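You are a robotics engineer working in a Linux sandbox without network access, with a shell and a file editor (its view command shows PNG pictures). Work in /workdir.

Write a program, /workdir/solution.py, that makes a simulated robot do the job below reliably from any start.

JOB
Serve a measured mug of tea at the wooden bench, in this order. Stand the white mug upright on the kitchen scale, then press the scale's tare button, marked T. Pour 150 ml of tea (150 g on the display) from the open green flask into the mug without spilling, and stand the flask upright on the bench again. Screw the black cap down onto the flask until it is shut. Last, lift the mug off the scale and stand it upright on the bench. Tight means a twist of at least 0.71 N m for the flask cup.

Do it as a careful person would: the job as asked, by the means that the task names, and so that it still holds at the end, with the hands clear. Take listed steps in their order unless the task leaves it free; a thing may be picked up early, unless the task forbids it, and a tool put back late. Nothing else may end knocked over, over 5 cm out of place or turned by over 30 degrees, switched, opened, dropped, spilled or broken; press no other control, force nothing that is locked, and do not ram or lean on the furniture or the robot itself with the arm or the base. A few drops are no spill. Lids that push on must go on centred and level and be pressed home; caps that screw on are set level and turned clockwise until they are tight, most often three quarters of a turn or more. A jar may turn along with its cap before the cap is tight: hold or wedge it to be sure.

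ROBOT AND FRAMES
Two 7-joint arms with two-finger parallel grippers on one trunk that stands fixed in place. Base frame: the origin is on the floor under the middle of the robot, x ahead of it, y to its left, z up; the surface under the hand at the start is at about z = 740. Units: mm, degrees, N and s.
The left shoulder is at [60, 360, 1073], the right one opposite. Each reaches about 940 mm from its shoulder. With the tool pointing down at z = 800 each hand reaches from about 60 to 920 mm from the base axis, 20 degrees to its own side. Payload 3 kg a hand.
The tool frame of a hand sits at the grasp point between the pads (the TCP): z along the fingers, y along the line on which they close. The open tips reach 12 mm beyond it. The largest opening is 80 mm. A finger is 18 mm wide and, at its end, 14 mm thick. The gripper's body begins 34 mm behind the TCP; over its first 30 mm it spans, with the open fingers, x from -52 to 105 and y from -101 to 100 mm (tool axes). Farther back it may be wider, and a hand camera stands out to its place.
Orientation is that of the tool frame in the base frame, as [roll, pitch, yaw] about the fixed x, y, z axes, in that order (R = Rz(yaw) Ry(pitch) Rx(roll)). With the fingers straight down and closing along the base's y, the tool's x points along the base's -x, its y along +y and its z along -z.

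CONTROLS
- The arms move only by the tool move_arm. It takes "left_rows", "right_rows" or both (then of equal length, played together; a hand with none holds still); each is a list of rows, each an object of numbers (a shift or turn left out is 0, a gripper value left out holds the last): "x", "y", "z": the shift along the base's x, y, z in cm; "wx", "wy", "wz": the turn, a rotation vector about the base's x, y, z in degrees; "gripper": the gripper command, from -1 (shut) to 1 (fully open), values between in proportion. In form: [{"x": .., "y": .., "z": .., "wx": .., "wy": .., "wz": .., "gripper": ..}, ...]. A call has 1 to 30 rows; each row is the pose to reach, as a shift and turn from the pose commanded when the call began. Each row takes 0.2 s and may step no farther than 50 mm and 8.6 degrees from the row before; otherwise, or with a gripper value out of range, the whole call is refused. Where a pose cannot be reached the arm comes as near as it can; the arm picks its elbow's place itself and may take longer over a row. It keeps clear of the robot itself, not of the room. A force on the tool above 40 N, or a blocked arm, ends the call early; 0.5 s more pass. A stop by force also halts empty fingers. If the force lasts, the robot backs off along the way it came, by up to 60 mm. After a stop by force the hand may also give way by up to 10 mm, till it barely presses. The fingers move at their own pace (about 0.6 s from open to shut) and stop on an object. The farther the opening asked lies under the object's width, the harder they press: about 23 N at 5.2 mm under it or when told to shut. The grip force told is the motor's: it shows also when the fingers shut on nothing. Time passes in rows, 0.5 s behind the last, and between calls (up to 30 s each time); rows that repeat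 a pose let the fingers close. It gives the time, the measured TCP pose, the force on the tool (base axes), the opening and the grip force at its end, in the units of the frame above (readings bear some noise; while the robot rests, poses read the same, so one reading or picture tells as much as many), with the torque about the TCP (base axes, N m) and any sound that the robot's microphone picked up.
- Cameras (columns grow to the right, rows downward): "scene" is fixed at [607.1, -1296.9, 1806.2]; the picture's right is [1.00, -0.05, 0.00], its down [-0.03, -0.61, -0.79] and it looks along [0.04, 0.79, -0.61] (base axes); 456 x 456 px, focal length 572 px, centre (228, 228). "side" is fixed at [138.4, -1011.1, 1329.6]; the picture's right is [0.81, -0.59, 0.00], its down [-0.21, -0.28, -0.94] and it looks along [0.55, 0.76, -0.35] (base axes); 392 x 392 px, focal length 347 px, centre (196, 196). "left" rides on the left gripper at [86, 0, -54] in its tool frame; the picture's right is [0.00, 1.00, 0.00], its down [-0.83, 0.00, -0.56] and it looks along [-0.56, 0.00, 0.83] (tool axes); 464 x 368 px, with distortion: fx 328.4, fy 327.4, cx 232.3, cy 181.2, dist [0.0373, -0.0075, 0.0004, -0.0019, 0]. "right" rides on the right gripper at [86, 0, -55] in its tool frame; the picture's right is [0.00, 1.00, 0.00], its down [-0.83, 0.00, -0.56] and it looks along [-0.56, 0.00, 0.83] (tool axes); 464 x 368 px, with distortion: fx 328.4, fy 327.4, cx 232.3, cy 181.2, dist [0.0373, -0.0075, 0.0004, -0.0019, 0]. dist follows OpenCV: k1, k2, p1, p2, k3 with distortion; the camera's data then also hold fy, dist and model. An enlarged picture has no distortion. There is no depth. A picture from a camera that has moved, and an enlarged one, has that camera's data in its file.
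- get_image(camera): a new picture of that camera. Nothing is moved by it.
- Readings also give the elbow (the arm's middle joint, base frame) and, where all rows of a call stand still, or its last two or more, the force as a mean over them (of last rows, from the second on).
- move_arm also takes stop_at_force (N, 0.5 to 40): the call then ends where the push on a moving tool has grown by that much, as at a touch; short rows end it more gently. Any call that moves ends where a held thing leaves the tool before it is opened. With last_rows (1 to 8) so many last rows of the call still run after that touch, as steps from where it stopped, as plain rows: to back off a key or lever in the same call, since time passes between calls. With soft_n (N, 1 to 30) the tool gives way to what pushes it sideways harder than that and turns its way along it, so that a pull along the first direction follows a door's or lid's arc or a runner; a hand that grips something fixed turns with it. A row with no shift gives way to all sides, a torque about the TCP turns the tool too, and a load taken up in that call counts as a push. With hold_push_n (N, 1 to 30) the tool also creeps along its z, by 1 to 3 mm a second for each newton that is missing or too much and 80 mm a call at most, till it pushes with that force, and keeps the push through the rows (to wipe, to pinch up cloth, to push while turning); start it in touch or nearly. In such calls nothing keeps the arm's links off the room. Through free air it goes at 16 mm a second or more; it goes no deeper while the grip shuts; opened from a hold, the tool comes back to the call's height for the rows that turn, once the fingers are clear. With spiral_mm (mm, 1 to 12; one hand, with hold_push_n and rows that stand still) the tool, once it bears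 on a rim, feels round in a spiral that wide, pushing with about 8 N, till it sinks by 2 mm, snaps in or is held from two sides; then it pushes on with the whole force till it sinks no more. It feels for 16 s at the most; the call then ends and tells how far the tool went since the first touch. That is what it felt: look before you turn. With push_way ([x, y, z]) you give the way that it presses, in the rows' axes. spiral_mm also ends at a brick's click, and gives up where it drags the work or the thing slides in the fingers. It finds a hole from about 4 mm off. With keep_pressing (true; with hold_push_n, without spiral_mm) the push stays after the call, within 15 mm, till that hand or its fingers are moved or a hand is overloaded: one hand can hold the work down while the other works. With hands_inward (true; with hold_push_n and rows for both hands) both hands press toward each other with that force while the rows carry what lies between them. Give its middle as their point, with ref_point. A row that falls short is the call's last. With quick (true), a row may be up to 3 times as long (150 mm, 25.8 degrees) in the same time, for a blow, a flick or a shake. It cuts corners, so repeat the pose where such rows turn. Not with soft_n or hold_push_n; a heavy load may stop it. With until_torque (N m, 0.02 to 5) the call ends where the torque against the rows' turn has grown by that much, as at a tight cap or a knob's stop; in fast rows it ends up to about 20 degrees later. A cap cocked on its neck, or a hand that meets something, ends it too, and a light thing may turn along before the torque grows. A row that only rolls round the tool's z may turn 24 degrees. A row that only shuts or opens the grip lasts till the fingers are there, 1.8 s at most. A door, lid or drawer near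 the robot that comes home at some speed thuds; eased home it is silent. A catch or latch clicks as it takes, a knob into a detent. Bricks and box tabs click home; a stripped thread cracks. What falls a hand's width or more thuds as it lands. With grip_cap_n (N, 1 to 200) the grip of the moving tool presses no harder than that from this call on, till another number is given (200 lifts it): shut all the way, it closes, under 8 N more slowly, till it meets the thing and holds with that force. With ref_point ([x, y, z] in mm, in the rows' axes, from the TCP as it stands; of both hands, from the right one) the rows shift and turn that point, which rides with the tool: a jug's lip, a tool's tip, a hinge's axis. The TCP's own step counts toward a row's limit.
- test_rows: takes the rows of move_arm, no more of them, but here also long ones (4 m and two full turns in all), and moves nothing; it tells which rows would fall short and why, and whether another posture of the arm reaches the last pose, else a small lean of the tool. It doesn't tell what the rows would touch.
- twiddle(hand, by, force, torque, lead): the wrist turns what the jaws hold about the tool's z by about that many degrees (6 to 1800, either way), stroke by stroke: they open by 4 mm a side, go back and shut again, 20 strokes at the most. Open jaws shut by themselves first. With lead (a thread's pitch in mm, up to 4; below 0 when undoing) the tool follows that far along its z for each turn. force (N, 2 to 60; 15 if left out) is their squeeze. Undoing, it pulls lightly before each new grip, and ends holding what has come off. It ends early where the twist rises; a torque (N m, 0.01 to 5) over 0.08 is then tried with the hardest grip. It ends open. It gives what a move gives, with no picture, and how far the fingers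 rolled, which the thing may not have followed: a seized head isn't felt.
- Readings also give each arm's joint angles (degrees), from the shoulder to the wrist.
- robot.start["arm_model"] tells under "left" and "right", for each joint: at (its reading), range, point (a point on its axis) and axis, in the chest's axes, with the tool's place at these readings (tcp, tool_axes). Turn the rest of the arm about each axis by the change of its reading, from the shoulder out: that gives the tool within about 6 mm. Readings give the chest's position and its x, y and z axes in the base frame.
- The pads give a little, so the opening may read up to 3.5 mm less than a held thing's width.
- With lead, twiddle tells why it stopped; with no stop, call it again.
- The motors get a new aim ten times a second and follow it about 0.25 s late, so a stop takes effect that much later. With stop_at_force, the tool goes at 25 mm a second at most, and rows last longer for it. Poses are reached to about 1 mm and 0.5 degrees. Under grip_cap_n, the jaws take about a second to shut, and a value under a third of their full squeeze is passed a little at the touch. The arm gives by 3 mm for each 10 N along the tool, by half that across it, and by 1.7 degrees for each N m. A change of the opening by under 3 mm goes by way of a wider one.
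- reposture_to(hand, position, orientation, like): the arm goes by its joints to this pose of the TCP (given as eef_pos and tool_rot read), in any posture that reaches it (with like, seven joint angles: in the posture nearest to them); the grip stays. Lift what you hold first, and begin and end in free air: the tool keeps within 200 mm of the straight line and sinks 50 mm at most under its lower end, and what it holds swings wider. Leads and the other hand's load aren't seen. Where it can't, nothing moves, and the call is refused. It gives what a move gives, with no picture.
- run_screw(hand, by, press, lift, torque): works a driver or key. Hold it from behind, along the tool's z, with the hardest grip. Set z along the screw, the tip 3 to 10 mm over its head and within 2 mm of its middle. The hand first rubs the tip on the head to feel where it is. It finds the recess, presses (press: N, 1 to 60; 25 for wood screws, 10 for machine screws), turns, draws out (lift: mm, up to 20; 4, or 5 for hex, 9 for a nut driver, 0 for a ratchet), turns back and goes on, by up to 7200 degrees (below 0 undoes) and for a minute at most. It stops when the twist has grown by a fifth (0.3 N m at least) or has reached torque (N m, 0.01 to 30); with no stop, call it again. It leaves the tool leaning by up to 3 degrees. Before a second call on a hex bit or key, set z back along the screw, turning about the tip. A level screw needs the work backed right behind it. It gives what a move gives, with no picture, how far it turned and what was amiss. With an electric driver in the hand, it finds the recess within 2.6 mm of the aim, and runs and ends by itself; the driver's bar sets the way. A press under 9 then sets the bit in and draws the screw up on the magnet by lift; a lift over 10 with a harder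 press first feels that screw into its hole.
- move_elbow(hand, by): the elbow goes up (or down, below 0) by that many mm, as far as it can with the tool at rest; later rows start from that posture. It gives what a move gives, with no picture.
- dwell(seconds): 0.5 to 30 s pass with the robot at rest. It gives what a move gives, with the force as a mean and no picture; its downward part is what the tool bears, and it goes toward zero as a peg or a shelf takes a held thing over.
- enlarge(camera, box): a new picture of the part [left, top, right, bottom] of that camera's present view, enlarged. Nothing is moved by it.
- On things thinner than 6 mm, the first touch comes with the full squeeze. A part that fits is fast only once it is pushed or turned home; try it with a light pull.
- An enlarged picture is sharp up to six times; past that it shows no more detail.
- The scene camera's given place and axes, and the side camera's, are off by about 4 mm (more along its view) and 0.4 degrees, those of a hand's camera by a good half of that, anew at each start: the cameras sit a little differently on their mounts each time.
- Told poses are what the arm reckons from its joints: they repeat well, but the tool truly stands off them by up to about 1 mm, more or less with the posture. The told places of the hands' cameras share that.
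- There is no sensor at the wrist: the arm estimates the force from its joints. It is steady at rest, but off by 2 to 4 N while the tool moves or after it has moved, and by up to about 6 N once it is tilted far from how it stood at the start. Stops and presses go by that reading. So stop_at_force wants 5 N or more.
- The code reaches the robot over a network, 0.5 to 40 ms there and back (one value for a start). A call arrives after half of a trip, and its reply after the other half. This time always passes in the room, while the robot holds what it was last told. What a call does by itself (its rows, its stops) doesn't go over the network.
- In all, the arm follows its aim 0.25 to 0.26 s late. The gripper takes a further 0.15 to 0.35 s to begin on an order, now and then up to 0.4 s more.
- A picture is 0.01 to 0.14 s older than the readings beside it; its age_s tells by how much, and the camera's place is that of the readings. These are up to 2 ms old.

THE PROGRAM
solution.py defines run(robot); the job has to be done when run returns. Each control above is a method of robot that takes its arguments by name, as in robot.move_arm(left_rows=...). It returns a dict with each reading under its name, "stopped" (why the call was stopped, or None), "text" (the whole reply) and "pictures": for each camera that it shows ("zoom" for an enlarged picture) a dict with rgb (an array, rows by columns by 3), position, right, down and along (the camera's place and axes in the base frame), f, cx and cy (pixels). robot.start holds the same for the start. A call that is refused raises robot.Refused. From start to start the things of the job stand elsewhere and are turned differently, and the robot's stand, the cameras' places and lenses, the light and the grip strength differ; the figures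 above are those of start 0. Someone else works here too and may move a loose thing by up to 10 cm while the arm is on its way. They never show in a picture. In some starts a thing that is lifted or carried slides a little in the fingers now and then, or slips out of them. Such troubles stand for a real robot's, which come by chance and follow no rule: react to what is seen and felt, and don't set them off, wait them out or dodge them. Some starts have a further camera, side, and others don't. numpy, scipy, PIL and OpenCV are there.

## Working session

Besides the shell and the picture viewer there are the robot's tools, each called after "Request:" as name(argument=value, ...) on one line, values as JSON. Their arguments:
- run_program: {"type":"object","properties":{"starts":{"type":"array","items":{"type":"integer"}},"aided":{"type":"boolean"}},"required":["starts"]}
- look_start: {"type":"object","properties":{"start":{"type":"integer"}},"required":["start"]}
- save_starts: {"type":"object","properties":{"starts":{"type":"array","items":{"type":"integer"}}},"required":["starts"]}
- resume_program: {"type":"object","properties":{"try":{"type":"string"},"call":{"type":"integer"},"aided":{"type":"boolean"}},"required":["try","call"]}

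Start 0 reads:
clock: 0.0
left_eef_pos: [487.9, 270.1, 1154.2]
left_tool_rot: [180.0, 0.0, -180.0]
left_wrist_force: [0.0, 0.0, 0.0]
left_torque: [0.0, 0.0, 0.0]
left_grip_width: 80.0
left_finger_force: 0.0
left_joint angles: [4.0, -22.2, 6.8, 129.4, 2.7, 72.6, 9.5]
left_elbow: [15.9, 353.0, 1397.1]
right_eef_pos: [543.2, -212.0, 1224.4]
right_tool_rot: [180.0, 0.0, -180.0]
right_wrist_force: [0.0, 0.0, 0.0]
right_torque: [0.0, 0.0, 0.0]
right_grip_width: 80.0
right_finger_force: 0.1
right_joint angles: [11.3, -10.1, 5.2, 107.4, 0.9, 82.7, 16.3]
right_elbow: [83.1, -348.0, 1399.0]
chest position: [-0.2, 0.1, 1073.2]
chest axes: [[1.0, 0.0, 0.0], [0.0, 1.0, 0.0], [0.0, 0.0, 1.0]]
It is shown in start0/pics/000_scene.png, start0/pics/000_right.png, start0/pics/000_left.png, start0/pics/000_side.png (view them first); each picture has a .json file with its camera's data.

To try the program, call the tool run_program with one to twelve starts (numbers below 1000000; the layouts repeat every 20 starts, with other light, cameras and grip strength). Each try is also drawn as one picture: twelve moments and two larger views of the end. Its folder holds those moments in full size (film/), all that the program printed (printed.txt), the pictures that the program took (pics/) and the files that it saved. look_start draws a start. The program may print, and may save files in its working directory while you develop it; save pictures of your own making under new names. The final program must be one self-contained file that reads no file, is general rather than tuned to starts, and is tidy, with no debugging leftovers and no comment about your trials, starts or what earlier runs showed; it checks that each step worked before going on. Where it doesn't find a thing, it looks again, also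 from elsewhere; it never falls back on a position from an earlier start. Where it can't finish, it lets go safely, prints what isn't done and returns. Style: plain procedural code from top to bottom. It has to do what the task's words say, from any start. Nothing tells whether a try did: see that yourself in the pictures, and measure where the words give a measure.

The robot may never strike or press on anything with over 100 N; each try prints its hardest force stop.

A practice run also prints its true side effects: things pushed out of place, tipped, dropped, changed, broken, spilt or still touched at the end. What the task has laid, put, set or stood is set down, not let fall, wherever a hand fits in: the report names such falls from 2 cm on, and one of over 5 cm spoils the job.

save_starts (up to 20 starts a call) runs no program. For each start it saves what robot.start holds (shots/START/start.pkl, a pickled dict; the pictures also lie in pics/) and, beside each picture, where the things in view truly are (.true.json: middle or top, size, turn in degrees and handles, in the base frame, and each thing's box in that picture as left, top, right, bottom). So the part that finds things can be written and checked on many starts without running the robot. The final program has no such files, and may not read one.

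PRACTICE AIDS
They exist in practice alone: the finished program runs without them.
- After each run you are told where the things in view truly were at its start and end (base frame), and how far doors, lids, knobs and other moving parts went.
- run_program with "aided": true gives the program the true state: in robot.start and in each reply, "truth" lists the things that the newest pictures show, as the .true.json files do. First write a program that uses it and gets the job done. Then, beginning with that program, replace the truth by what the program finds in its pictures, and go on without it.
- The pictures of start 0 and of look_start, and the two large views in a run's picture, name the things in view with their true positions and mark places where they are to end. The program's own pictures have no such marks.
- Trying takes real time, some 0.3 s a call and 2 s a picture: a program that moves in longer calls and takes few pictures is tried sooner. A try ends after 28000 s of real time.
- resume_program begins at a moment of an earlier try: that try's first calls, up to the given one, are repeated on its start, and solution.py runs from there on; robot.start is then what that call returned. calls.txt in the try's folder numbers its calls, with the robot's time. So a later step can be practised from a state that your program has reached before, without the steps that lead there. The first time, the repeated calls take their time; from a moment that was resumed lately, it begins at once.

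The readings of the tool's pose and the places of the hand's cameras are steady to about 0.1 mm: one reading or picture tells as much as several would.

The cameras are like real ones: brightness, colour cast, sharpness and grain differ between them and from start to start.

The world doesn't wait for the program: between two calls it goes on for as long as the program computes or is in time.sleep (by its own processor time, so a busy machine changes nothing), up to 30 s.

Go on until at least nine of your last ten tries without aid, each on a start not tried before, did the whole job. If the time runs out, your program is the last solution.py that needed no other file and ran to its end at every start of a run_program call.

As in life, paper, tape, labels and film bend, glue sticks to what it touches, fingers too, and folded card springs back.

```bash
cd /workdir; ls -laR . | head -50; cat start0/pics/*.json; nproc; python3 -c "import cv2, scipy, numpy; print(cv2.__version__, scipy.__version__, numpy.__version__)"; pip list 2>/dev/null
```

```text
.:
total 16
drwxr-xr-x  4 agent agent 4096 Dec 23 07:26 .
drwxr-xr-x 22 root  root  4096 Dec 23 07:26 ..
drwxr-xr-x  2 agent agent 4096 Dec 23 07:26 pics
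drwxr-xr-x  3 agent agent 4096 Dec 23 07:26 start0

./pics:
total 8
drwxr-xr-x 2 agent agent 4096 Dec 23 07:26 .
drwxr-xr-x 4 agent agent 4096 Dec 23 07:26 ..

./start0:
total 12
drwxr-xr-x 3 agent agent 4096 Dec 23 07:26 .
drwxr-xr-x 4 agent agent 4096 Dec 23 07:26 ..
drwxr-xr-x 2 agent agent 4096 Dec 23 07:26 pics

./start0/pics:
total 1028
drwxr-xr-x 2 agent agent   4096 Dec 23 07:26 .
drwxr-xr-x 3 agent agent   4096 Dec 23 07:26 ..
-rw-r--r-- 1 agent agent    272 Jan  1  1970 000_left.json
-rw-r--r-- 1 agent agent 254974 Jan  1  1970 000_left.png
-rw-r--r-- 1 agent agent    271 Jan  1  1970 000_right.json
-rw-r--r-- 1 agent agent 247211 Jan  1  1970 000_right.png
-rw-r--r-- 1 agent agent    197 Jan  1  1970 000_scene.json
-rw-r--r-- 1 agent agent 317842 Jan  1  1970 000_scene.png
-rw-r--r-- 1 agent agent    197 Jan  1  1970 000_side.json
-rw-r--r-- 1 agent agent 197854 Jan  1  1970 000_side.png
{"position": [402.5, 270.6, 1208.3], "right": [-0.0003, 1.0, 0.0003], "down": [0.8261, 0.0001, 0.5634], "along": [0.5634, 0.0004, -0.8262], "f": 328.4, "cx": 232.3, "cy": 181.2, "fy": 327.4, "dist": [0.0373, -0.0075, 0.0004, -0.0019, 0], "model": "radial", "age_s": 0.019}{"position": [458.5, -212.6, 1279.8], "right": [-0.0006, 1.0, -0.0], "down": [0.8268, 0.0004, 0.5625], "along": [0.5625, 0.0002, -0.8268], "f": 328.4, "cx": 232.3, "cy": 181.2, "fy": 327.4, "dist": [0.0373, -0.0075, 0.0004, -0.0019, 0], "model": "radial", "age_s": 0.027}{"position": [607.1, -1296.9, 1806.2], "right": [0.9989, -0.0472, 0.0], "down": [-0.0289, -0.6114, -0.7908], "along": [0.0373, 0.7899, -0.6121], "f": 572.0, "cx": 228.0, "cy": 228.0, "age_s": 0.05}{"position": [138.4, -1011.1, 1329.6], "right": [0.808, -0.5892, 0.0], "down": [-0.2069, -0.2837, -0.9363], "along": [0.5517, 0.7565, -0.3511], "f":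 347.4, "cx": 196.0, "cy": 196.0, "age_s": 0.028}2
4.12.0 1.16.1 2.3.5
```

View /workdir/start0/pics/000_scene.png

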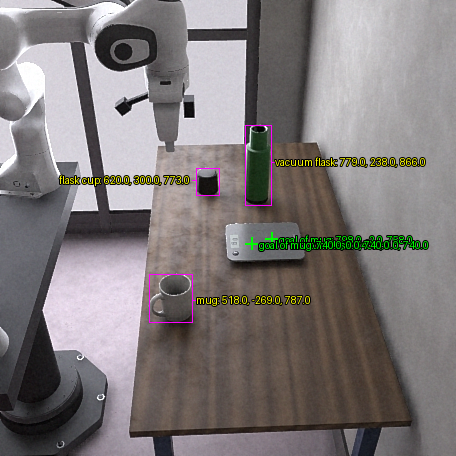

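View /workdir/start0/pics/000_right.png

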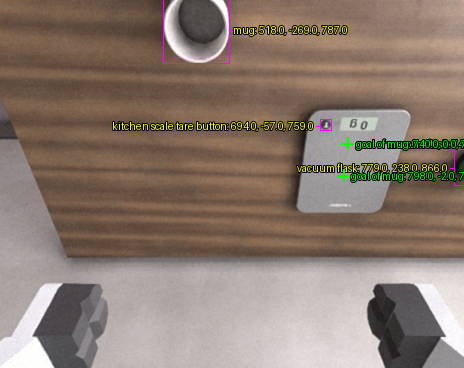

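View /workdir/start0/pics/000_left.png

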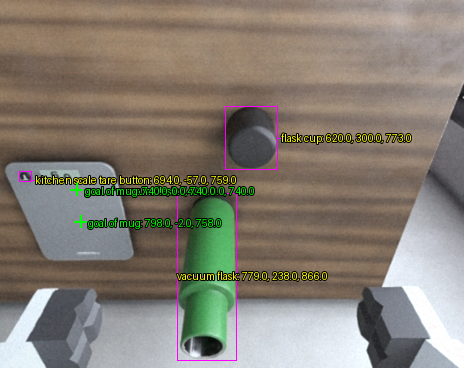

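View /workdir/start0/pics/000_side.png

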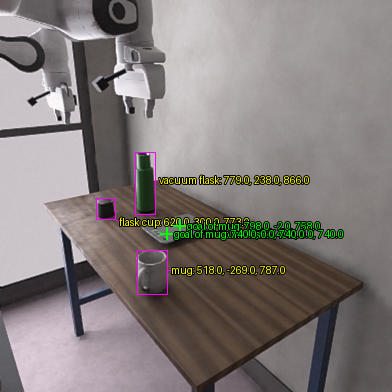

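Request:
save_starts(starts=[0,1,2,3,4,5,6,7,8,9,10,11,12,13,14,15,16,17,18,19])

```text
shots/0: start.pkl, pics/000_scene.true.json, pics/000_right.true.json, pics/000_left.true.json, pics/000_side.true.json
shots/1: start.pkl, pics/000_scene.true.json, pics/000_right.true.json, pics/000_left.true.json, pics/000_side.true.json
shots/2: start.pkl, pics/000_scene.true.json, pics/000_right.true.json, pics/000_left.true.json, pics/000_side.true.json
shots/3: start.pkl, pics/000_scene.true.json, pics/000_right.true.json, pics/000_left.true.json, pics/000_side.true.json
shots/4: start.pkl, pics/000_scene.true.json, pics/000_right.true.json, pics/000_left.true.json, pics/000_side.true.json
shots/5: start.pkl, pics/000_scene.true.json, pics/000_right.true.json, pics/000_left.true.json, pics/000_side.true.json
shots/6: start.pkl, pics/000_scene.true.json, pics/000_right.true.json, pics/000_left.true.json, pics/000_side.true.json
shots/7: start.pkl, pics/000_scene.true.json, pics/000_right.true.json, pics/000_left.true.json, pics/000_side.true.json
shots/8: start.pkl, pics/000_scene.true.json, pics/000_right.true.json, pics/000_left.true.json, pics/000_side.true.json
shots/9: start.pkl, pics/000_scene.true.json, pics/000_right.true.json, pics/000_left.true.json, pics/000_side.true.json
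shots/10: start.pkl, pics/000_scene.true.json, pics/000_right.true.json, pics/000_left.true.json, pics/000_side.true.json
shots/11: start.pkl, pics/000_scene.true.json, pics/000_right.true.json, pics/000_left.true.json, pics/000_side.true.json
shots/12: start.pkl, pics/000_scene.true.json, pics/000_right.true.json, pics/000_left.true.json, pics/000_side.true.json
shots/13: start.pkl, pics/000_scene.true.json, pics/000_right.true.json, pics/000_left.true.json, pics/000_side.true.json
shots/14: start.pkl, pics/000_scene.true.json, pics/000_right.true.json, pics/000_left.true.json, pics/000_side.true.json
shots/15: start.pkl, pics/000_scene.true.json, pics/000_right.true.json, pics/000_left.true.json, pics/000_side.true.json
shots/16: start.pkl, pics/000_scene.true.json, pics/000_right.true.json, pics/000_left.true.json, pics/000_side.true.json
shots/17: start.pkl, pics/000_scene.true.json, pics/000_right.true.json, pics/000_left.true.json, pics/000_side.true.json
shots/18: start.pkl, pics/000_scene.true.json, pics/000_right.true.json, pics/000_left.true.json, pics/000_side.true.json
shots/19: start.pkl, pics/000_scene.true.json, pics/000_right.true.json, pics/000_left.true.json, pics/000_side.true.json
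```

```bash
cd /workdir; ls shots/0 shots/0/pics; cat shots/0/pics/000_scene.true.json; echo; cat shots/0/pics/000_right.true.json; echo; python3 -c "
import pickle
d=pickle.load(open('shots/0/start.pkl','rb'))
for k,v in d.items():
    if k=='pictures':
        for c,p in v.items(): print(c,{a:(b if a!='rgb' else b.shape) for a,b in p.items()})
    else: print(k,':',v)
"
```

```text
shots/0:
pics
start.pkl

shots/0/pics:
000_left.json
000_left.png
000_left.true.json
000_right.json
000_right.png
000_right.true.json
000_scene.json
000_scene.png
000_scene.true.json
000_side.json
000_side.png
000_side.true.json
{"time_s": 0.0, "things": [{"name": "mug", "centre": [518.0, -269.0, 787.0], "size": [116.0, 78.0, 95.0], "yaw": -147.0, "tilt": 0, "foot_top_z": [740.0, 835.0], "handles": [[473.0, -298.0, 795.0]], "box": [149, 274, 192, 322]}, {"name": "kitchen scale pan", "top": [798.0, -2.0, 758.0], "size": [146.0, 140.0], "yaw": -90.0}, {"name": "kitchen scale tare button", "centre": [694.0, -57.0, 759.0], "handles": [[694.0, -57.0, 761.0]], "moves": "slides", "axis": [0.0, 0.0, -1.0], "now": -0.0, "shut_open": [0.0, 2.0]}, {"name": "vacuum flask", "centre": [779.0, 238.0, 866.0], "size": [76.0, 76.0, 253.0], "yaw": 141.0, "tilt": 0, "foot_top_z": [740.0, 993.0], "box": [245, 125, 271, 205]}, {"name": "side bench", "top": [740.0, 0.0, 740.0], "size": [1160.0, 560.0], "yaw": 90.0}, {"name": "flask cup", "centre": [620.0, 300.0, 773.0], "size": [74.0, 72.0, 66.0], "yaw": 90.0, "tilt": 0, "foot_top_z": [740.0, 806.0], "box": [196, 168, 219, 195]}]}
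{"time_s": 0.0, "things": [{"name": "mug", "centre": [518.0, -269.0, 787.0], "size": [116.0, 78.0, 95.0], "yaw": -147.0, "tilt": 0, "foot_top_z": [740.0, 835.0], "handles": [[473.0, -298.0, 795.0]], "box": [163, -8, 229, 63]}, {"name": "kitchen scale pan", "top": [798.0, -2.0, 758.0], "size": [146.0, 140.0], "yaw": -90.0}, {"name": "kitchen scale tare button", "centre": [694.0, -57.0, 759.0], "handles": [[694.0, -57.0, 761.0]], "moves": "slides", "axis": [0.0, 0.0, -1.0], "now": -0.0, "shut_open": [0.0, 2.0], "box": [320, 119, 331, 130]}, {"name": "vacuum flask", "centre": [779.0, 238.0, 866.0], "size": [76.0, 76.0, 253.0], "yaw": 141.0, "tilt": 0, "foot_top_z": [740.0, 993.0], "box": [454, 149, 468, 185]}, {"name": "side bench", "top": [740.0, 0.0, 740.0], "size": [1160.0, 560.0], "yaw": 90.0}, {"name": "flask cup", "centre": [620.0, 300.0, 773.0], "size": [74.0, 72.0, 66.0], "yaw": 90.0, "tilt": 0, "foot_top_z": [740.0, 806.0]}]}
stopped : None
text : clock: 0.0
left_eef_pos: [487.9, 270.1, 1154.2]
left_tool_rot: [180.0, 0.0, -180.0]
left_wrist_force: [0.0, 0.0, 0.0]
left_torque: [0.0, 0.0, 0.0]
left_grip_width: 80.0
left_finger_force: 0.0
left_joint angles: [4.0, -22.2, 6.8, 129.4, 2.7, 72.6, 9.5]
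left_elbow: [15.9, 353.0, 1397.1]
right_eef_pos: [543.2, -212.0, 1224.4]
right_tool_rot: [180.0, 0.0, -180.0]
right_wrist_force: [0.0, 0.0, 0.0]
right_torque: [0.0, 0.0, 0.0]
right_grip_width: 80.0
right_finger_force: 0.1
right_joint angles: [11.3, -10.1, 5.2, 107.4, 0.9, 82.7, 16.3]
right_elbow: [83.1, -348.0, 1399.0]
chest position: [-0.2, 0.1, 1073.2]
chest axes: [[1.0, 0.0, 0.0], [0.0, 1.0, 0.0], [0.0, 0.0, 1.0]]
clock : 0.0
left_eef_pos : [487.9, 270.1, 1154.2]
left_tool_rot : [180.0, 0.0, -180.0]
left_wrist_force : [0.0, 0.0, 0.0]
left_torque : [0.0, 0.0, 0.0]
left_grip_width : 80.0
left_finger_force : 0.0
left_joint angles : [4.0, -22.2, 6.8, 129.4, 2.7, 72.6, 9.5]
left_elbow : [15.9, 353.0, 1397.1]
right_eef_pos : [543.2, -212.0, 1224.4]
right_tool_rot : [180.0, 0.0, -180.0]
right_wrist_force : [0.0, 0.0, 0.0]
right_torque : [0.0, 0.0, 0.0]
right_grip_width : 80.0
right_finger_force : 0.1
right_joint angles : [11.3, -10.1, 5.2, 107.4, 0.9, 82.7, 16.3]
right_elbow : [83.1, -348.0, 1399.0]
chest position : [-0.2, 0.1, 1073.2]
chest axes : [[1.0, 0.0, 0.0], [0.0, 1.0, 0.0], [0.0, 0.0, 1.0]]
scene {'position': array([  607.1, -1296.9,  1806.2]), 'right': array([ 0.9989, -0.0472,  0.    ]), 'down': array([-0.0289, -0.6114, -0.7908]), 'along': array([ 0.0373,  0.7899, -0.6121]), 'f': 572.0, 'cx': 228.0, 'cy': 228.0, 'age_s': 0.05, 'rgb': (456, 456, 3)}
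right {'position': array([ 458.5, -212.6, 1279.8]), 'right': array([-6.e-04,  1.e+00, -0.e+00]), 'down': array([8.268e-01, 4.000e-04, 5.625e-01]), 'along': array([ 5.625e-01,  2.000e-04, -8.268e-01]), 'f': 328.4, 'cx': 232.3, 'cy': 181.2, 'fy': 327.4, 'dist': array([ 0.0373, -0.0075,  0.0004, -0.0019,  0.    ]), 'model': 'radial', 'age_s': 0.027, 'rgb': (368, 464, 3)}
left {'position': array([ 402.5,  270.6, 1208.3]), 'right': array([-3.e-04,  1.e+00,  3.e-04]), 'down': array([8.261e-01, 1.000e-04, 5.634e-01]), 'along': array([ 5.634e-01,  4.000e-04, -8.262e-01]), 'f': 328.4, 'cx': 232.3, 'cy': 181.2, 'fy': 327.4, 'dist': array([ 0.0373, -0.0075,  0.0004, -0.0019,  0.    ]), 'model': 'radial', 'age_s': 0.019, 'rgb': (368, 464, 3)}
side {'position': array([  138.4, -1011.1,  1329.6]), 'right': array([ 0.808 , -0.5892,  0.    ]), 'down': array([-0.2069, -0.2837, -0.9363]), 'along': array([ 0.5517,  0.7565, -0.3511]), 'f': 347.4, 'cx': 196.0, 'cy': 196.0, 'age_s': 0.028, 'rgb': (392, 392, 3)}
arm_model : {'left': {'at': [4.0, -22.19, 6.81, 129.39, 2.69, 72.63, 9.53], 'range': [[-164.0, 164.0], [-99.0, 99.0], [-164.0, 164.0], [6.0, 174.0], [-164.0, 164.0], [-33.0, 179.0], [-209.0, 119.0]], 'point': [[60.0, 360.0, 0.0], [60.0, 360.0, 0.0], [-59.1, 368.3, 292.6], [15.9, 353.3, 323.5], [401.0, 284.8, 287.9], [401.0, 284.8, 287.9], [487.9, 270.2, 181.0]], 'axis': [[0.0, 0.0, -1.0], [0.0698, 0.9976, 0.0], [0.3768, -0.0264, -0.9259], [0.1789, 0.9828, 0.0448], [-0.9415, 0.1578, 0.2977], [0.1653, 0.9862, 0.0], [-0.0008, 0.0001, 1.0]], 'slides': [False, False, False, False, False, False, False], 'tcp': [488.0, 270.2, 81.0], 'tool_axes': [[-1.0, -0.0003, -0.0008], [-0.0003, 1.0, -0.0001], [0.0008, -0.0001, -1.0]]}, 'right': {'at': [11.29, -10.11, 5.19, 107.35, 0.91, 82.72, 16.28], 'range':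 [[-164.0, 164.0], [-99.0, 99.0], [-164.0, 164.0], [6.0, 174.0], [-164.0, 164.0], [-33.0, 179.0], [-209.0, 119.0]], 'point': [[60.0, -360.0, 0.0], [60.0, -360.0, 0.0], [5.6, -370.9, 311.1], [83.5, -347.7, 325.5], [458.7, -236.6, 358.6], [458.7, -236.6, 358.6], [543.2, -212.0, 251.6]], 'axis': [[0.0, 0.0, 1.0], [-0.1959, 0.9806, 0.0], [-0.1721, -0.0344, 0.9845], [-0.2825, 0.9591, -0.0159], [0.9521, 0.2783, -0.1268], [-0.2806, 0.9598, -0.0002], [-0.0001, -0.0002, -1.0]], 'slides': [False, False, False, False, False, False, False], 'tcp': [543.2, -212.0, 151.6], 'tool_axes': [[-1.0, -0.0002, 0.0001], [-0.0002, 1.0, -0.0002], [-0.0001, -0.0002, -1.0]]}}
```

```bash
cd /workdir; cat > summ.py <<'E'
import pickle, json, numpy as np
for s in range(20):
    d=pickle.load(open(f'shots/{s}/start.pkl','rb'))
    T={}
    for c in d['pictures']:
        for t in json.load(open(f'shots/{s}/pics/000_{c}.true.json'))['things']:
            T[t['name']]=t
    print('==',s, list(d['pictures']), 'L',d['left_eef_pos'],d['left_tool_rot'],'R',d['right_eef_pos'],d['right_tool_rot'], 'chest', d['chest position'], d['chest axes'][0])
    print('   scene', d['pictures']['scene']['position'], d['pictures']['scene']['f'], d['pictures']['scene']['rgb'].shape, d['pictures']['left']['f'], d['pictures']['left']['rgb'].shape)
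    for n,t in T.items():
        print('   ',n, t.get('centre',t.get('top')), t.get('size'), t.get('yaw'), t.get('handles',''))
E
python3 summ.py
python3 -c "
from PIL import Image
for cam in ['scene','left','right','side']:
    ims=[Image.open(f'shots/{s}/pics/000_{cam}.png') for s in range(20)]
    w=max(i.width for i in ims);h=max(i.height for i in ims)
    M=Image.new('RGB',(w*5,h*4))
    for k,i in enumerate(ims): M.paste(i,((k%5)*w,(k//5)*h))
    M.save(f'pics/all_{cam}.png')
"
```

```text
== 0 ['scene', 'right', 'left', 'side'] L [487.9, 270.1, 1154.2] [180.0, 0.0, -180.0] R [543.2, -212.0, 1224.4] [180.0, 0.0, -180.0] chest [-0.2, 0.1, 1073.2] [1.0, 0.0, 0.0]
   scene [  607.1 -1296.9  1806.2] 572.0 (456, 456, 3) 328.4 (368, 464, 3)
    mug [518.0, -269.0, 787.0] [116.0, 78.0, 95.0] -147.0 [[473.0, -298.0, 795.0]]
    kitchen scale pan [798.0, -2.0, 758.0] [146.0, 140.0] -90.0 
    kitchen scale tare button [694.0, -57.0, 759.0] None None [[694.0, -57.0, 761.0]]
    vacuum flask [779.0, 238.0, 866.0] [76.0, 76.0, 253.0] 141.0 
    side bench [740.0, 0.0, 740.0] [1160.0, 560.0] 90.0 
    flask cup [620.0, 300.0, 773.0] [74.0, 72.0, 66.0] 90.0 
== 1 ['scene', 'right', 'left', 'side'] L [614.0, 292.9, 1194.8] [-180.0, 0.0, -180.0] R [610.5, -216.7, 1168.4] [180.0, 0.1, 179.8] chest [0.1, 0.1, 1073.0] [1.0, 0.0004, 0.0]
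   scene [ 280.3 -831.  1640.2] 402.1 (456, 456, 3) 328.4 (368, 464, 3)
    mug [697.0, -223.0, 787.0] [116.0, 78.0, 95.0] 100.0 [[688.0, -170.0, 795.0]]
    kitchen scale pan [913.0, -50.0, 758.0] [146.0, 140.0] -90.0 
    kitchen scale tare button [809.0, -105.0, 759.0] None None [[809.0, -105.0, 761.0]]
    vacuum flask [688.0, 105.0, 866.0] [76.0, 76.0, 253.0] 50.0 
    side bench [790.0, 0.0, 740.0] [1160.0, 560.0] 90.0 
    flask cup [670.0, 300.0, 773.0] [74.0, 72.0, 66.0] 90.0 
== 2 ['scene', 'right', 'left', 'side'] L [498.1, 194.6, 1165.8] [-180.0, 0.0, -179.9] R [475.5, -202.0, 1184.8] [-179.9, 0.0, 180.0] chest [-0.1, 0.1, 1072.9] [1.0, 0.0004, 0.0]
   scene [ 866.5 -767.6 1910.3] 354.7 (456, 456, 3) 328.4 (368, 464, 3)
    mug [634.0, -425.0, 787.0] [116.0, 78.0, 95.0] -111.0 [[615.0, -475.0, 795.0]]
    kitchen scale pan [607.0, -100.0, 758.0] [146.0, 140.0] -90.0 
    kitchen scale tare button [503.0, -155.0, 759.0] None None [[503.0, -155.0, 761.0]]
    vacuum flask [563.0, 118.0, 866.0] [76.0, 76.0, 253.0] 141.0 
    side bench [740.0, -50.0, 740.0] [1160.0, 560.0] 90.0 
    flask cup [620.0, 250.0, 773.0] [74.0, 72.0, 66.0] 90.0 
== 3 ['scene', 'right', 'left', 'side'] L [496.9, 189.6, 1169.0] [180.0, 0.0, -180.0] R [571.7, -285.6, 1162.1] [180.0, 0.1, 179.9] chest [0.1, 0.0, 1073.1] [1.0, 0.0, 0.0]
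   scene [ 948.1 -802.7 1848.9] 371.6 (456, 456, 3) 328.4 (368, 464, 3)
    mug [793.0, -385.0, 787.0] [116.0, 78.0, 95.0] -132.0 [[757.0, -425.0, 795.0]]
    kitchen scale pan [904.0, -100.0, 758.0] [146.0, 140.0] -90.0 
    kitchen scale tare button [800.0, -155.0, 759.0] None None [[800.0, -155.0, 761.0]]
    vacuum flask [689.0, -26.0, 866.0] [76.0, 76.0, 253.0] -163.0 
    side bench [790.0, -50.0, 740.0] [1160.0, 560.0] 90.0 
    flask cup [670.0, 250.0, 773.0] [74.0, 72.0, 66.0] 90.0 
== 4 ['scene', 'right', 'left', 'side'] L [633.4, 260.9, 1165.1] [180.0, 0.0, 180.0] R [638.1, -194.3, 1138.3] [180.0, 0.1, -179.9] chest [0.2, 0.2, 1072.9] [1.0, 0.0004, 0.0]
   scene [ 501.4 -918.  1672.7] 440.0 (456, 456, 3) 328.4 (368, 464, 3)
    mug [632.0, -248.0, 787.0] [116.0, 78.0, 95.0] -167.0 [[579.0, -259.0, 795.0]]
    kitchen scale pan [848.0, -104.0, 758.0] [146.0, 140.0] -90.0 
    kitchen scale tare button [744.0, -159.0, 759.0] None None [[744.0, -159.0, 761.0]]
    vacuum flask [910.0, 166.0, 866.0] [76.0, 76.0, 253.0] -107.0 
    side bench [790.0, 0.0, 740.0] [1160.0, 560.0] 90.0 
    flask cup [670.0, 300.0, 773.0] [74.0, 72.0, 66.0] 90.0 
    kitchen scale [830.0, -104.0, 749.0] [170.0, 220.0, 18.0] -90.0 
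== 5 ['scene', 'right', 'left', 'side'] L [524.9, 221.6, 1189.2] [-179.8, 0.0, -179.8] R [587.2, -227.2, 1137.3] [-180.0, 0.0, 180.0] chest [0.1, -0.0, 1072.9] [1.0, 0.0004, 0.0]
   scene [  109.9 -1266.2  1768.4] 578.4 (456, 456, 3) 328.4 (368, 464, 3)
    mug [535.0, -341.0, 787.0] [116.0, 78.0, 95.0] 52.0 [[568.0, -298.0, 795.0]]
    kitchen scale pan [798.0, -165.0, 758.0] [146.0, 140.0] -90.0 
    kitchen scale tare button [694.0, -220.0, 759.0] None None [[694.0, -220.0, 761.0]]
    vacuum flask [507.0, 217.0, 866.0] [76.0, 76.0, 253.0] 15.0 
    side bench [740.0, -50.0, 740.0] [1160.0, 560.0] 90.0 
    flask cup [620.0, 250.0, 773.0] [74.0, 72.0, 66.0] 90.0 
    kitchen scale [780.0, -165.0, 749.0] [170.0, 220.0, 18.0] -90.0 
== 6 ['scene', 'right', 'left', 'side'] L [535.8, 109.3, 1145.6] [-180.0, 0.1, -180.0] R [585.1, -268.3, 1151.6] [180.0, 0.0, 180.0] chest [0.0, -0.2, 1073.1] [1.0, 0.0, 0.0]
   scene [ -273.7 -1559.3  1944.5] 626.4 (456, 456, 3) 328.4 (368, 464, 3)
    mug [514.0, -222.0, 787.0] [116.0, 78.0, 95.0] -127.0 [[482.0, -265.0, 795.0]]
    kitchen scale pan [739.0, -150.0, 758.0] [146.0, 140.0] -90.0 
    kitchen scale tare button [635.0, -205.0, 759.0] None None [[635.0, -205.0, 761.0]]
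    vacuum flask [688.0, 50.0, 866.0] [76.0, 76.0, 253.0] -159.0 
    side bench [540.0, -100.0, 740.0] [1160.0, 560.0] 90.0 
    flask cup [420.0, 200.0, 773.0] [74.0, 72.0, 66.0] 90.0 
    kitchen scale [721.0, -150.0, 749.0] [170.0, 220.0, 18.0] -90.0 
== 7 ['scene', 'right', 'left', 'side'] L [489.6, 238.8, 1158.5] [-180.0, 0.0, 180.0] R [521.4, -233.8, 1172.9] [-180.0, 0.1, -179.9] chest [0.0, 0.0, 1072.9] [1.0, 0.0004, 0.0]
   scene [ 731.3  767.2 1929.7] 432.4 (456, 456, 3) 328.4 (368, 464, 3)
    mug [513.0, -250.0, 787.0] [116.0, 78.0, 95.0] 135.0 [[476.0, -212.0, 795.0]]
    kitchen scale pan [667.0, 0.0, 758.0] [146.0, 140.0] -90.0 
    kitchen scale tare button [563.0, -55.0, 759.0] None None [[563.0, -55.0, 761.0]]
    vacuum flask [574.0, 157.0, 866.0] [76.0, 76.0, 253.0] -19.0 
    side bench [740.0, 50.0, 740.0] [1160.0, 560.0] 90.0 
    flask cup [620.0, 350.0, 773.0] [74.0, 72.0, 66.0] 90.0 
== 8 ['scene', 'right', 'left', 'side'] L [603.6, 164.4, 1189.6] [-180.0, 0.0, -179.9] R [590.6, -303.9, 1143.5] [180.0, 0.0, -179.9] chest [0.1, 0.3, 1072.9] [1.0, 0.0004, 0.0]
   scene [  380.2 -1542.7  2065.3] 626.4 (456, 456, 3) 328.4 (368, 464, 3)
    mug [636.0, -486.0, 787.0] [116.0, 78.0, 95.0] -74.0 [[650.0, -538.0, 795.0]]
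    kitchen scale pan [798.0, -107.0, 758.0] [146.0, 140.0] -90.0 
    kitchen scale tare button [694.0, -162.0, 759.0] None None [[694.0, -162.0, 761.0]]
    vacuum flask [794.0, 78.0, 866.0] [76.0, 76.0, 253.0] -103.0 
    side bench [740.0, 0.0, 740.0] [1160.0, 560.0] 90.0 
    flask cup [620.0, 300.0, 773.0] [74.0, 72.0, 66.0] 90.0 
== 9 ['scene', 'right', 'left', 'side'] L [531.4, 196.4, 1145.4] [-179.9, 0.1, -179.9] R [501.7, -224.0, 1157.1] [180.0, 0.0, 180.0] chest [-0.0, -0.1, 1072.8] [1.0, 0.0004, 0.0]
   scene [ 969.4  657.8 1891.9] 449.9 (456, 456, 3) 328.4 (368, 464, 3)
    mug [644.0, -428.0, 787.0] [116.0, 78.0, 95.0] -9.0 [[697.0, -437.0, 795.0]]
    kitchen scale pan [722.0, -100.0, 758.0] [146.0, 140.0] -90.0 
    kitchen scale tare button [618.0, -155.0, 759.0] None None [[618.0, -155.0, 761.0]]
    vacuum flask [656.0, 134.0, 866.0] [76.0, 76.0, 253.0] -6.0 
    side bench [790.0, -50.0, 740.0] [1160.0, 560.0] 90.0 
    flask cup [670.0, 250.0, 773.0] [74.0, 72.0, 66.0] 90.0 
== 10 ['scene', 'right', 'left', 'side'] L [536.9, 177.2, 1127.2] [-180.0, 0.0, -180.0] R [510.3, -172.6, 1200.5] [180.0, 0.0, -180.0] chest [0.0, 0.1, 1073.0] [1.0, 0.0004, 0.0]
   scene [  667.2 -1093.1  1970.5] 602.5 (456, 456, 3) 328.4 (368, 464, 3)
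    mug [700.0, -450.0, 787.0] [116.0, 78.0, 95.0] -136.0 [[662.0, -488.0, 795.0]]
    kitchen scale pan [798.0, -42.0, 758.0] [146.0, 140.0] -90.0 
    kitchen scale tare button [694.0, -97.0, 759.0] None None [[694.0, -97.0, 761.0]]
    vacuum flask [639.0, 132.0, 866.0] [76.0, 76.0, 253.0] -15.0 
    side bench [740.0, 50.0, 740.0] [1160.0, 560.0] 90.0 
    flask cup [620.0, 350.0, 773.0] [74.0, 72.0, 66.0] 90.0 
== 11 ['scene', 'right', 'left', 'side'] L [511.0, 263.5, 1183.8] [-180.0, 0.1, -179.9] R [631.5, -183.4, 1230.1] [-180.0, 0.0, 180.0] chest [-0.0, 0.0, 1072.9] [1.0, 0.0, 0.0]
   scene [  725.4 -1256.2  1833.8] 528.5 (456, 456, 3) 328.4 (368, 464, 3)
    mug [668.0, -366.0, 787.0] [116.0, 78.0, 95.0] 116.0 [[645.0, -318.0, 795.0]]
    kitchen scale pan [712.0, -50.0, 758.0] [146.0, 140.0] -90.0 
    kitchen scale tare button [608.0, -105.0, 759.0] None None [[608.0, -105.0, 761.0]]
    vacuum flask [722.0, 329.0, 866.0] [76.0, 76.0, 253.0] -33.0 
    side bench [740.0, 0.0, 740.0] [1160.0, 560.0] 90.0 
    flask cup [620.0, 300.0, 773.0] [74.0, 72.0, 66.0] 90.0 
== 12 ['scene', 'right', 'left', 'side'] L [499.8, 366.9, 1170.1] [-180.0, 0.1, -180.0] R [605.1, -196.3, 1197.2] [180.0, 0.0, 180.0] chest [-0.2, 0.1, 1073.2] [1.0, 0.0, 0.0]
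   scene [ 519.2 -941.5 1584.3] 426.4 (456, 456, 3) 328.4 (368, 464, 3)
    mug [559.0, -148.0, 787.0] [116.0, 78.0, 95.0] -96.0 [[554.0, -201.0, 795.0]]
    kitchen scale pan [891.0, 0.0, 758.0] [146.0, 140.0] -90.0 
    kitchen scale tare button [787.0, -55.0, 759.0] None None [[787.0, -55.0, 761.0]]
    vacuum flask [821.0, 400.0, 866.0] [76.0, 76.0, 253.0] 97.0 
    side bench [690.0, 50.0, 740.0] [1160.0, 560.0] 90.0 
    flask cup [570.0, 350.0, 773.0] [74.0, 72.0, 66.0] 90.0 
== 13 ['scene', 'right', 'left', 'side'] L [560.7, 185.2, 1222.3] [179.9, 0.0, 180.0] R [620.5, -190.5, 1157.9] [180.0, 0.0, -179.9] chest [0.2, -0.0, 1073.1] [1.0, 0.0004, 0.0]
   scene [ 165.6 -503.9 1922.6] 394.3 (456, 456, 3) 328.4 (368, 464, 3)
    mug [725.0, -392.0, 787.0] [116.0, 78.0, 95.0] 34.0 [[769.0, -362.0, 795.0]]
    kitchen scale pan [748.0, -59.0, 758.0] [146.0, 140.0] -90.0 
    kitchen scale tare button [644.0, -114.0, 759.0] None None [[644.0, -114.0, 761.0]]
    vacuum flask [513.0, 207.0, 866.0] [76.0, 76.0, 253.0] 97.0 
    side bench [690.0, 50.0, 740.0] [1160.0, 560.0] 90.0 
    kitchen scale [730.0, -59.0, 749.0] [170.0, 220.0, 18.0] -90.0 
== 14 ['scene', 'right', 'left', 'side'] L [523.0, 265.8, 1180.0] [-180.0, 0.0, 180.0] R [629.1, -280.9, 1169.1] [-179.9, 0.1, -179.9] chest [0.0, 0.0, 1073.0] [1.0, 0.0004, 0.0]
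   scene [ 883.6  693.3 1888.6] 422.8 (456, 456, 3) 328.4 (368, 464, 3)
    mug [513.0, -402.0, 787.0] [116.0, 78.0, 95.0] 33.0 [[558.0, -373.0, 795.0]]
    kitchen scale pan [636.0, -100.0, 758.0] [146.0, 140.0] -90.0 
    vacuum flask [489.0, 259.0, 866.0] [76.0, 76.0, 253.0] 133.0 
    side bench [740.0, -50.0, 740.0] [1160.0, 560.0] 90.0 
    flask cup [620.0, 250.0, 773.0] [74.0, 72.0, 66.0] 90.0 
== 15 ['scene', 'right', 'left', 'side'] L [640.5, 230.5, 1201.6] [-179.9, 0.2, -180.0] R [504.4, -339.9, 1232.0] [180.0, 0.0, -180.0] chest [0.0, 0.0, 1073.1] [1.0, 0.0004, 0.0]
   scene [ 843.2 -862.3 1776.7] 404.6 (456, 456, 3) 328.4 (368, 464, 3)
    mug [541.0, -274.0, 787.0] [116.0, 78.0, 95.0] 16.0 [[593.0, -260.0, 795.0]]
    kitchen scale pan [798.0, -206.0, 758.0] [146.0, 140.0] -90.0 
    kitchen scale tare button [694.0, -261.0, 759.0] None None [[694.0, -261.0, 761.0]]
    vacuum flask [658.0, -41.0, 866.0] [76.0, 76.0, 253.0] -134.0 
    side bench [740.0, 0.0, 740.0] [1160.0, 560.0] 90.0 
    flask cup [620.0, 300.0, 773.0] [74.0, 72.0, 66.0] 90.0 
== 16 ['scene', 'right', 'left', 'side'] L [545.6, 176.7, 1173.4] [180.0, 0.0, -179.9] R [613.5, -315.4, 1127.6] [179.9, 0.1, 180.0] chest [0.0, 0.1, 1072.8] [1.0, 0.0004, 0.0]
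   scene [ 837.9 -660.5 1908.1] 393.4 (456, 456, 3) 328.4 (368, 464, 3)
    mug [736.0, -316.0, 787.0] [116.0, 78.0, 95.0] -61.0 [[762.0, -363.0, 795.0]]
    kitchen scale pan [686.0, 0.0, 758.0] [146.0, 140.0] -90.0 
    kitchen scale tare button [582.0, -55.0, 759.0] None None [[582.0, -55.0, 761.0]]
    vacuum flask [466.0, 37.0, 866.0] [76.0, 76.0, 253.0] 100.0 
    side bench [690.0, 50.0, 740.0] [1160.0, 560.0] 90.0 
    flask cup [570.0, 350.0, 773.0] [74.0, 72.0, 66.0] 90.0 
== 17 ['scene', 'right', 'left', 'side'] L [659.5, 212.3, 1231.0] [180.0, 0.0, -179.9] R [539.1, -259.8, 1149.9] [-180.0, 0.0, -179.9] chest [0.1, 0.1, 1073.0] [1.0, 0.0004, 0.0]
   scene [ 794.8 -725.8 1928.9] 355.0 (456, 456, 3) 328.4 (368, 464, 3)
    mug [556.0, -386.0, 787.0] [116.0, 78.0, 95.0] 47.0 [[593.0, -346.0, 795.0]]
    kitchen scale pan [720.0, -50.0, 758.0] [146.0, 140.0] -90.0 
    kitchen scale tare button [616.0, -105.0, 759.0] None None [[616.0, -105.0, 761.0]]
    vacuum flask [615.0, 201.0, 866.0] [76.0, 76.0, 253.0] 78.0 
    side bench [790.0, 0.0, 740.0] [1160.0, 560.0] 90.0 
== 18 ['scene', 'right', 'left', 'side'] L [488.1, 168.2, 1216.9] [180.0, 0.0, 180.0] R [536.2, -217.3, 1173.1] [180.0, 0.0, -179.9] chest [0.0, 0.0, 1072.9] [1.0, 0.0004, 0.0]
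   scene [ 911.  -798.9 1791.1] 369.0 (456, 456, 3) 328.4 (368, 464, 3)
    mug [665.0, -400.0, 787.0] [116.0, 78.0, 95.0] -73.0 [[681.0, -451.0, 795.0]]
    kitchen scale pan [848.0, -118.0, 758.0] [146.0, 140.0] -90.0 
    kitchen scale tare button [744.0, -173.0, 759.0] None None [[744.0, -173.0, 761.0]]
    vacuum flask [558.0, 151.0, 866.0] [76.0, 76.0, 253.0] 151.0 
    side bench [790.0, 50.0, 740.0] [1160.0, 560.0] 90.0 
== 19 ['scene', 'right', 'left', 'side'] L [583.0, 379.5, 1190.8] [180.0, 0.1, 180.0] R [548.1, -197.7, 1124.3] [180.0, 0.0, 180.0] chest [-0.1, -0.1, 1073.2] [1.0, 0.0, 0.0]
   scene [ 112.4  797.7 1709.2] 367.1 (456, 456, 3) 328.4 (368, 464, 3)
    mug [717.0, -351.0, 787.0] [116.0, 78.0, 95.0] -68.0 [[737.0, -400.0, 795.0]]
    kitchen scale pan [686.0, -50.0, 758.0] [146.0, 140.0] -90.0 
    kitchen scale tare button [582.0, -105.0, 759.0] None None [[582.0, -105.0, 761.0]]
    vacuum flask [545.0, 385.0, 866.0] [76.0, 76.0, 253.0] 154.0 
    side bench [540.0, 0.0, 740.0] [1160.0, 560.0] 90.0 
    kitchen scale [668.0, -50.0, 749.0] [170.0, 220.0, 18.0] -90.0 
```

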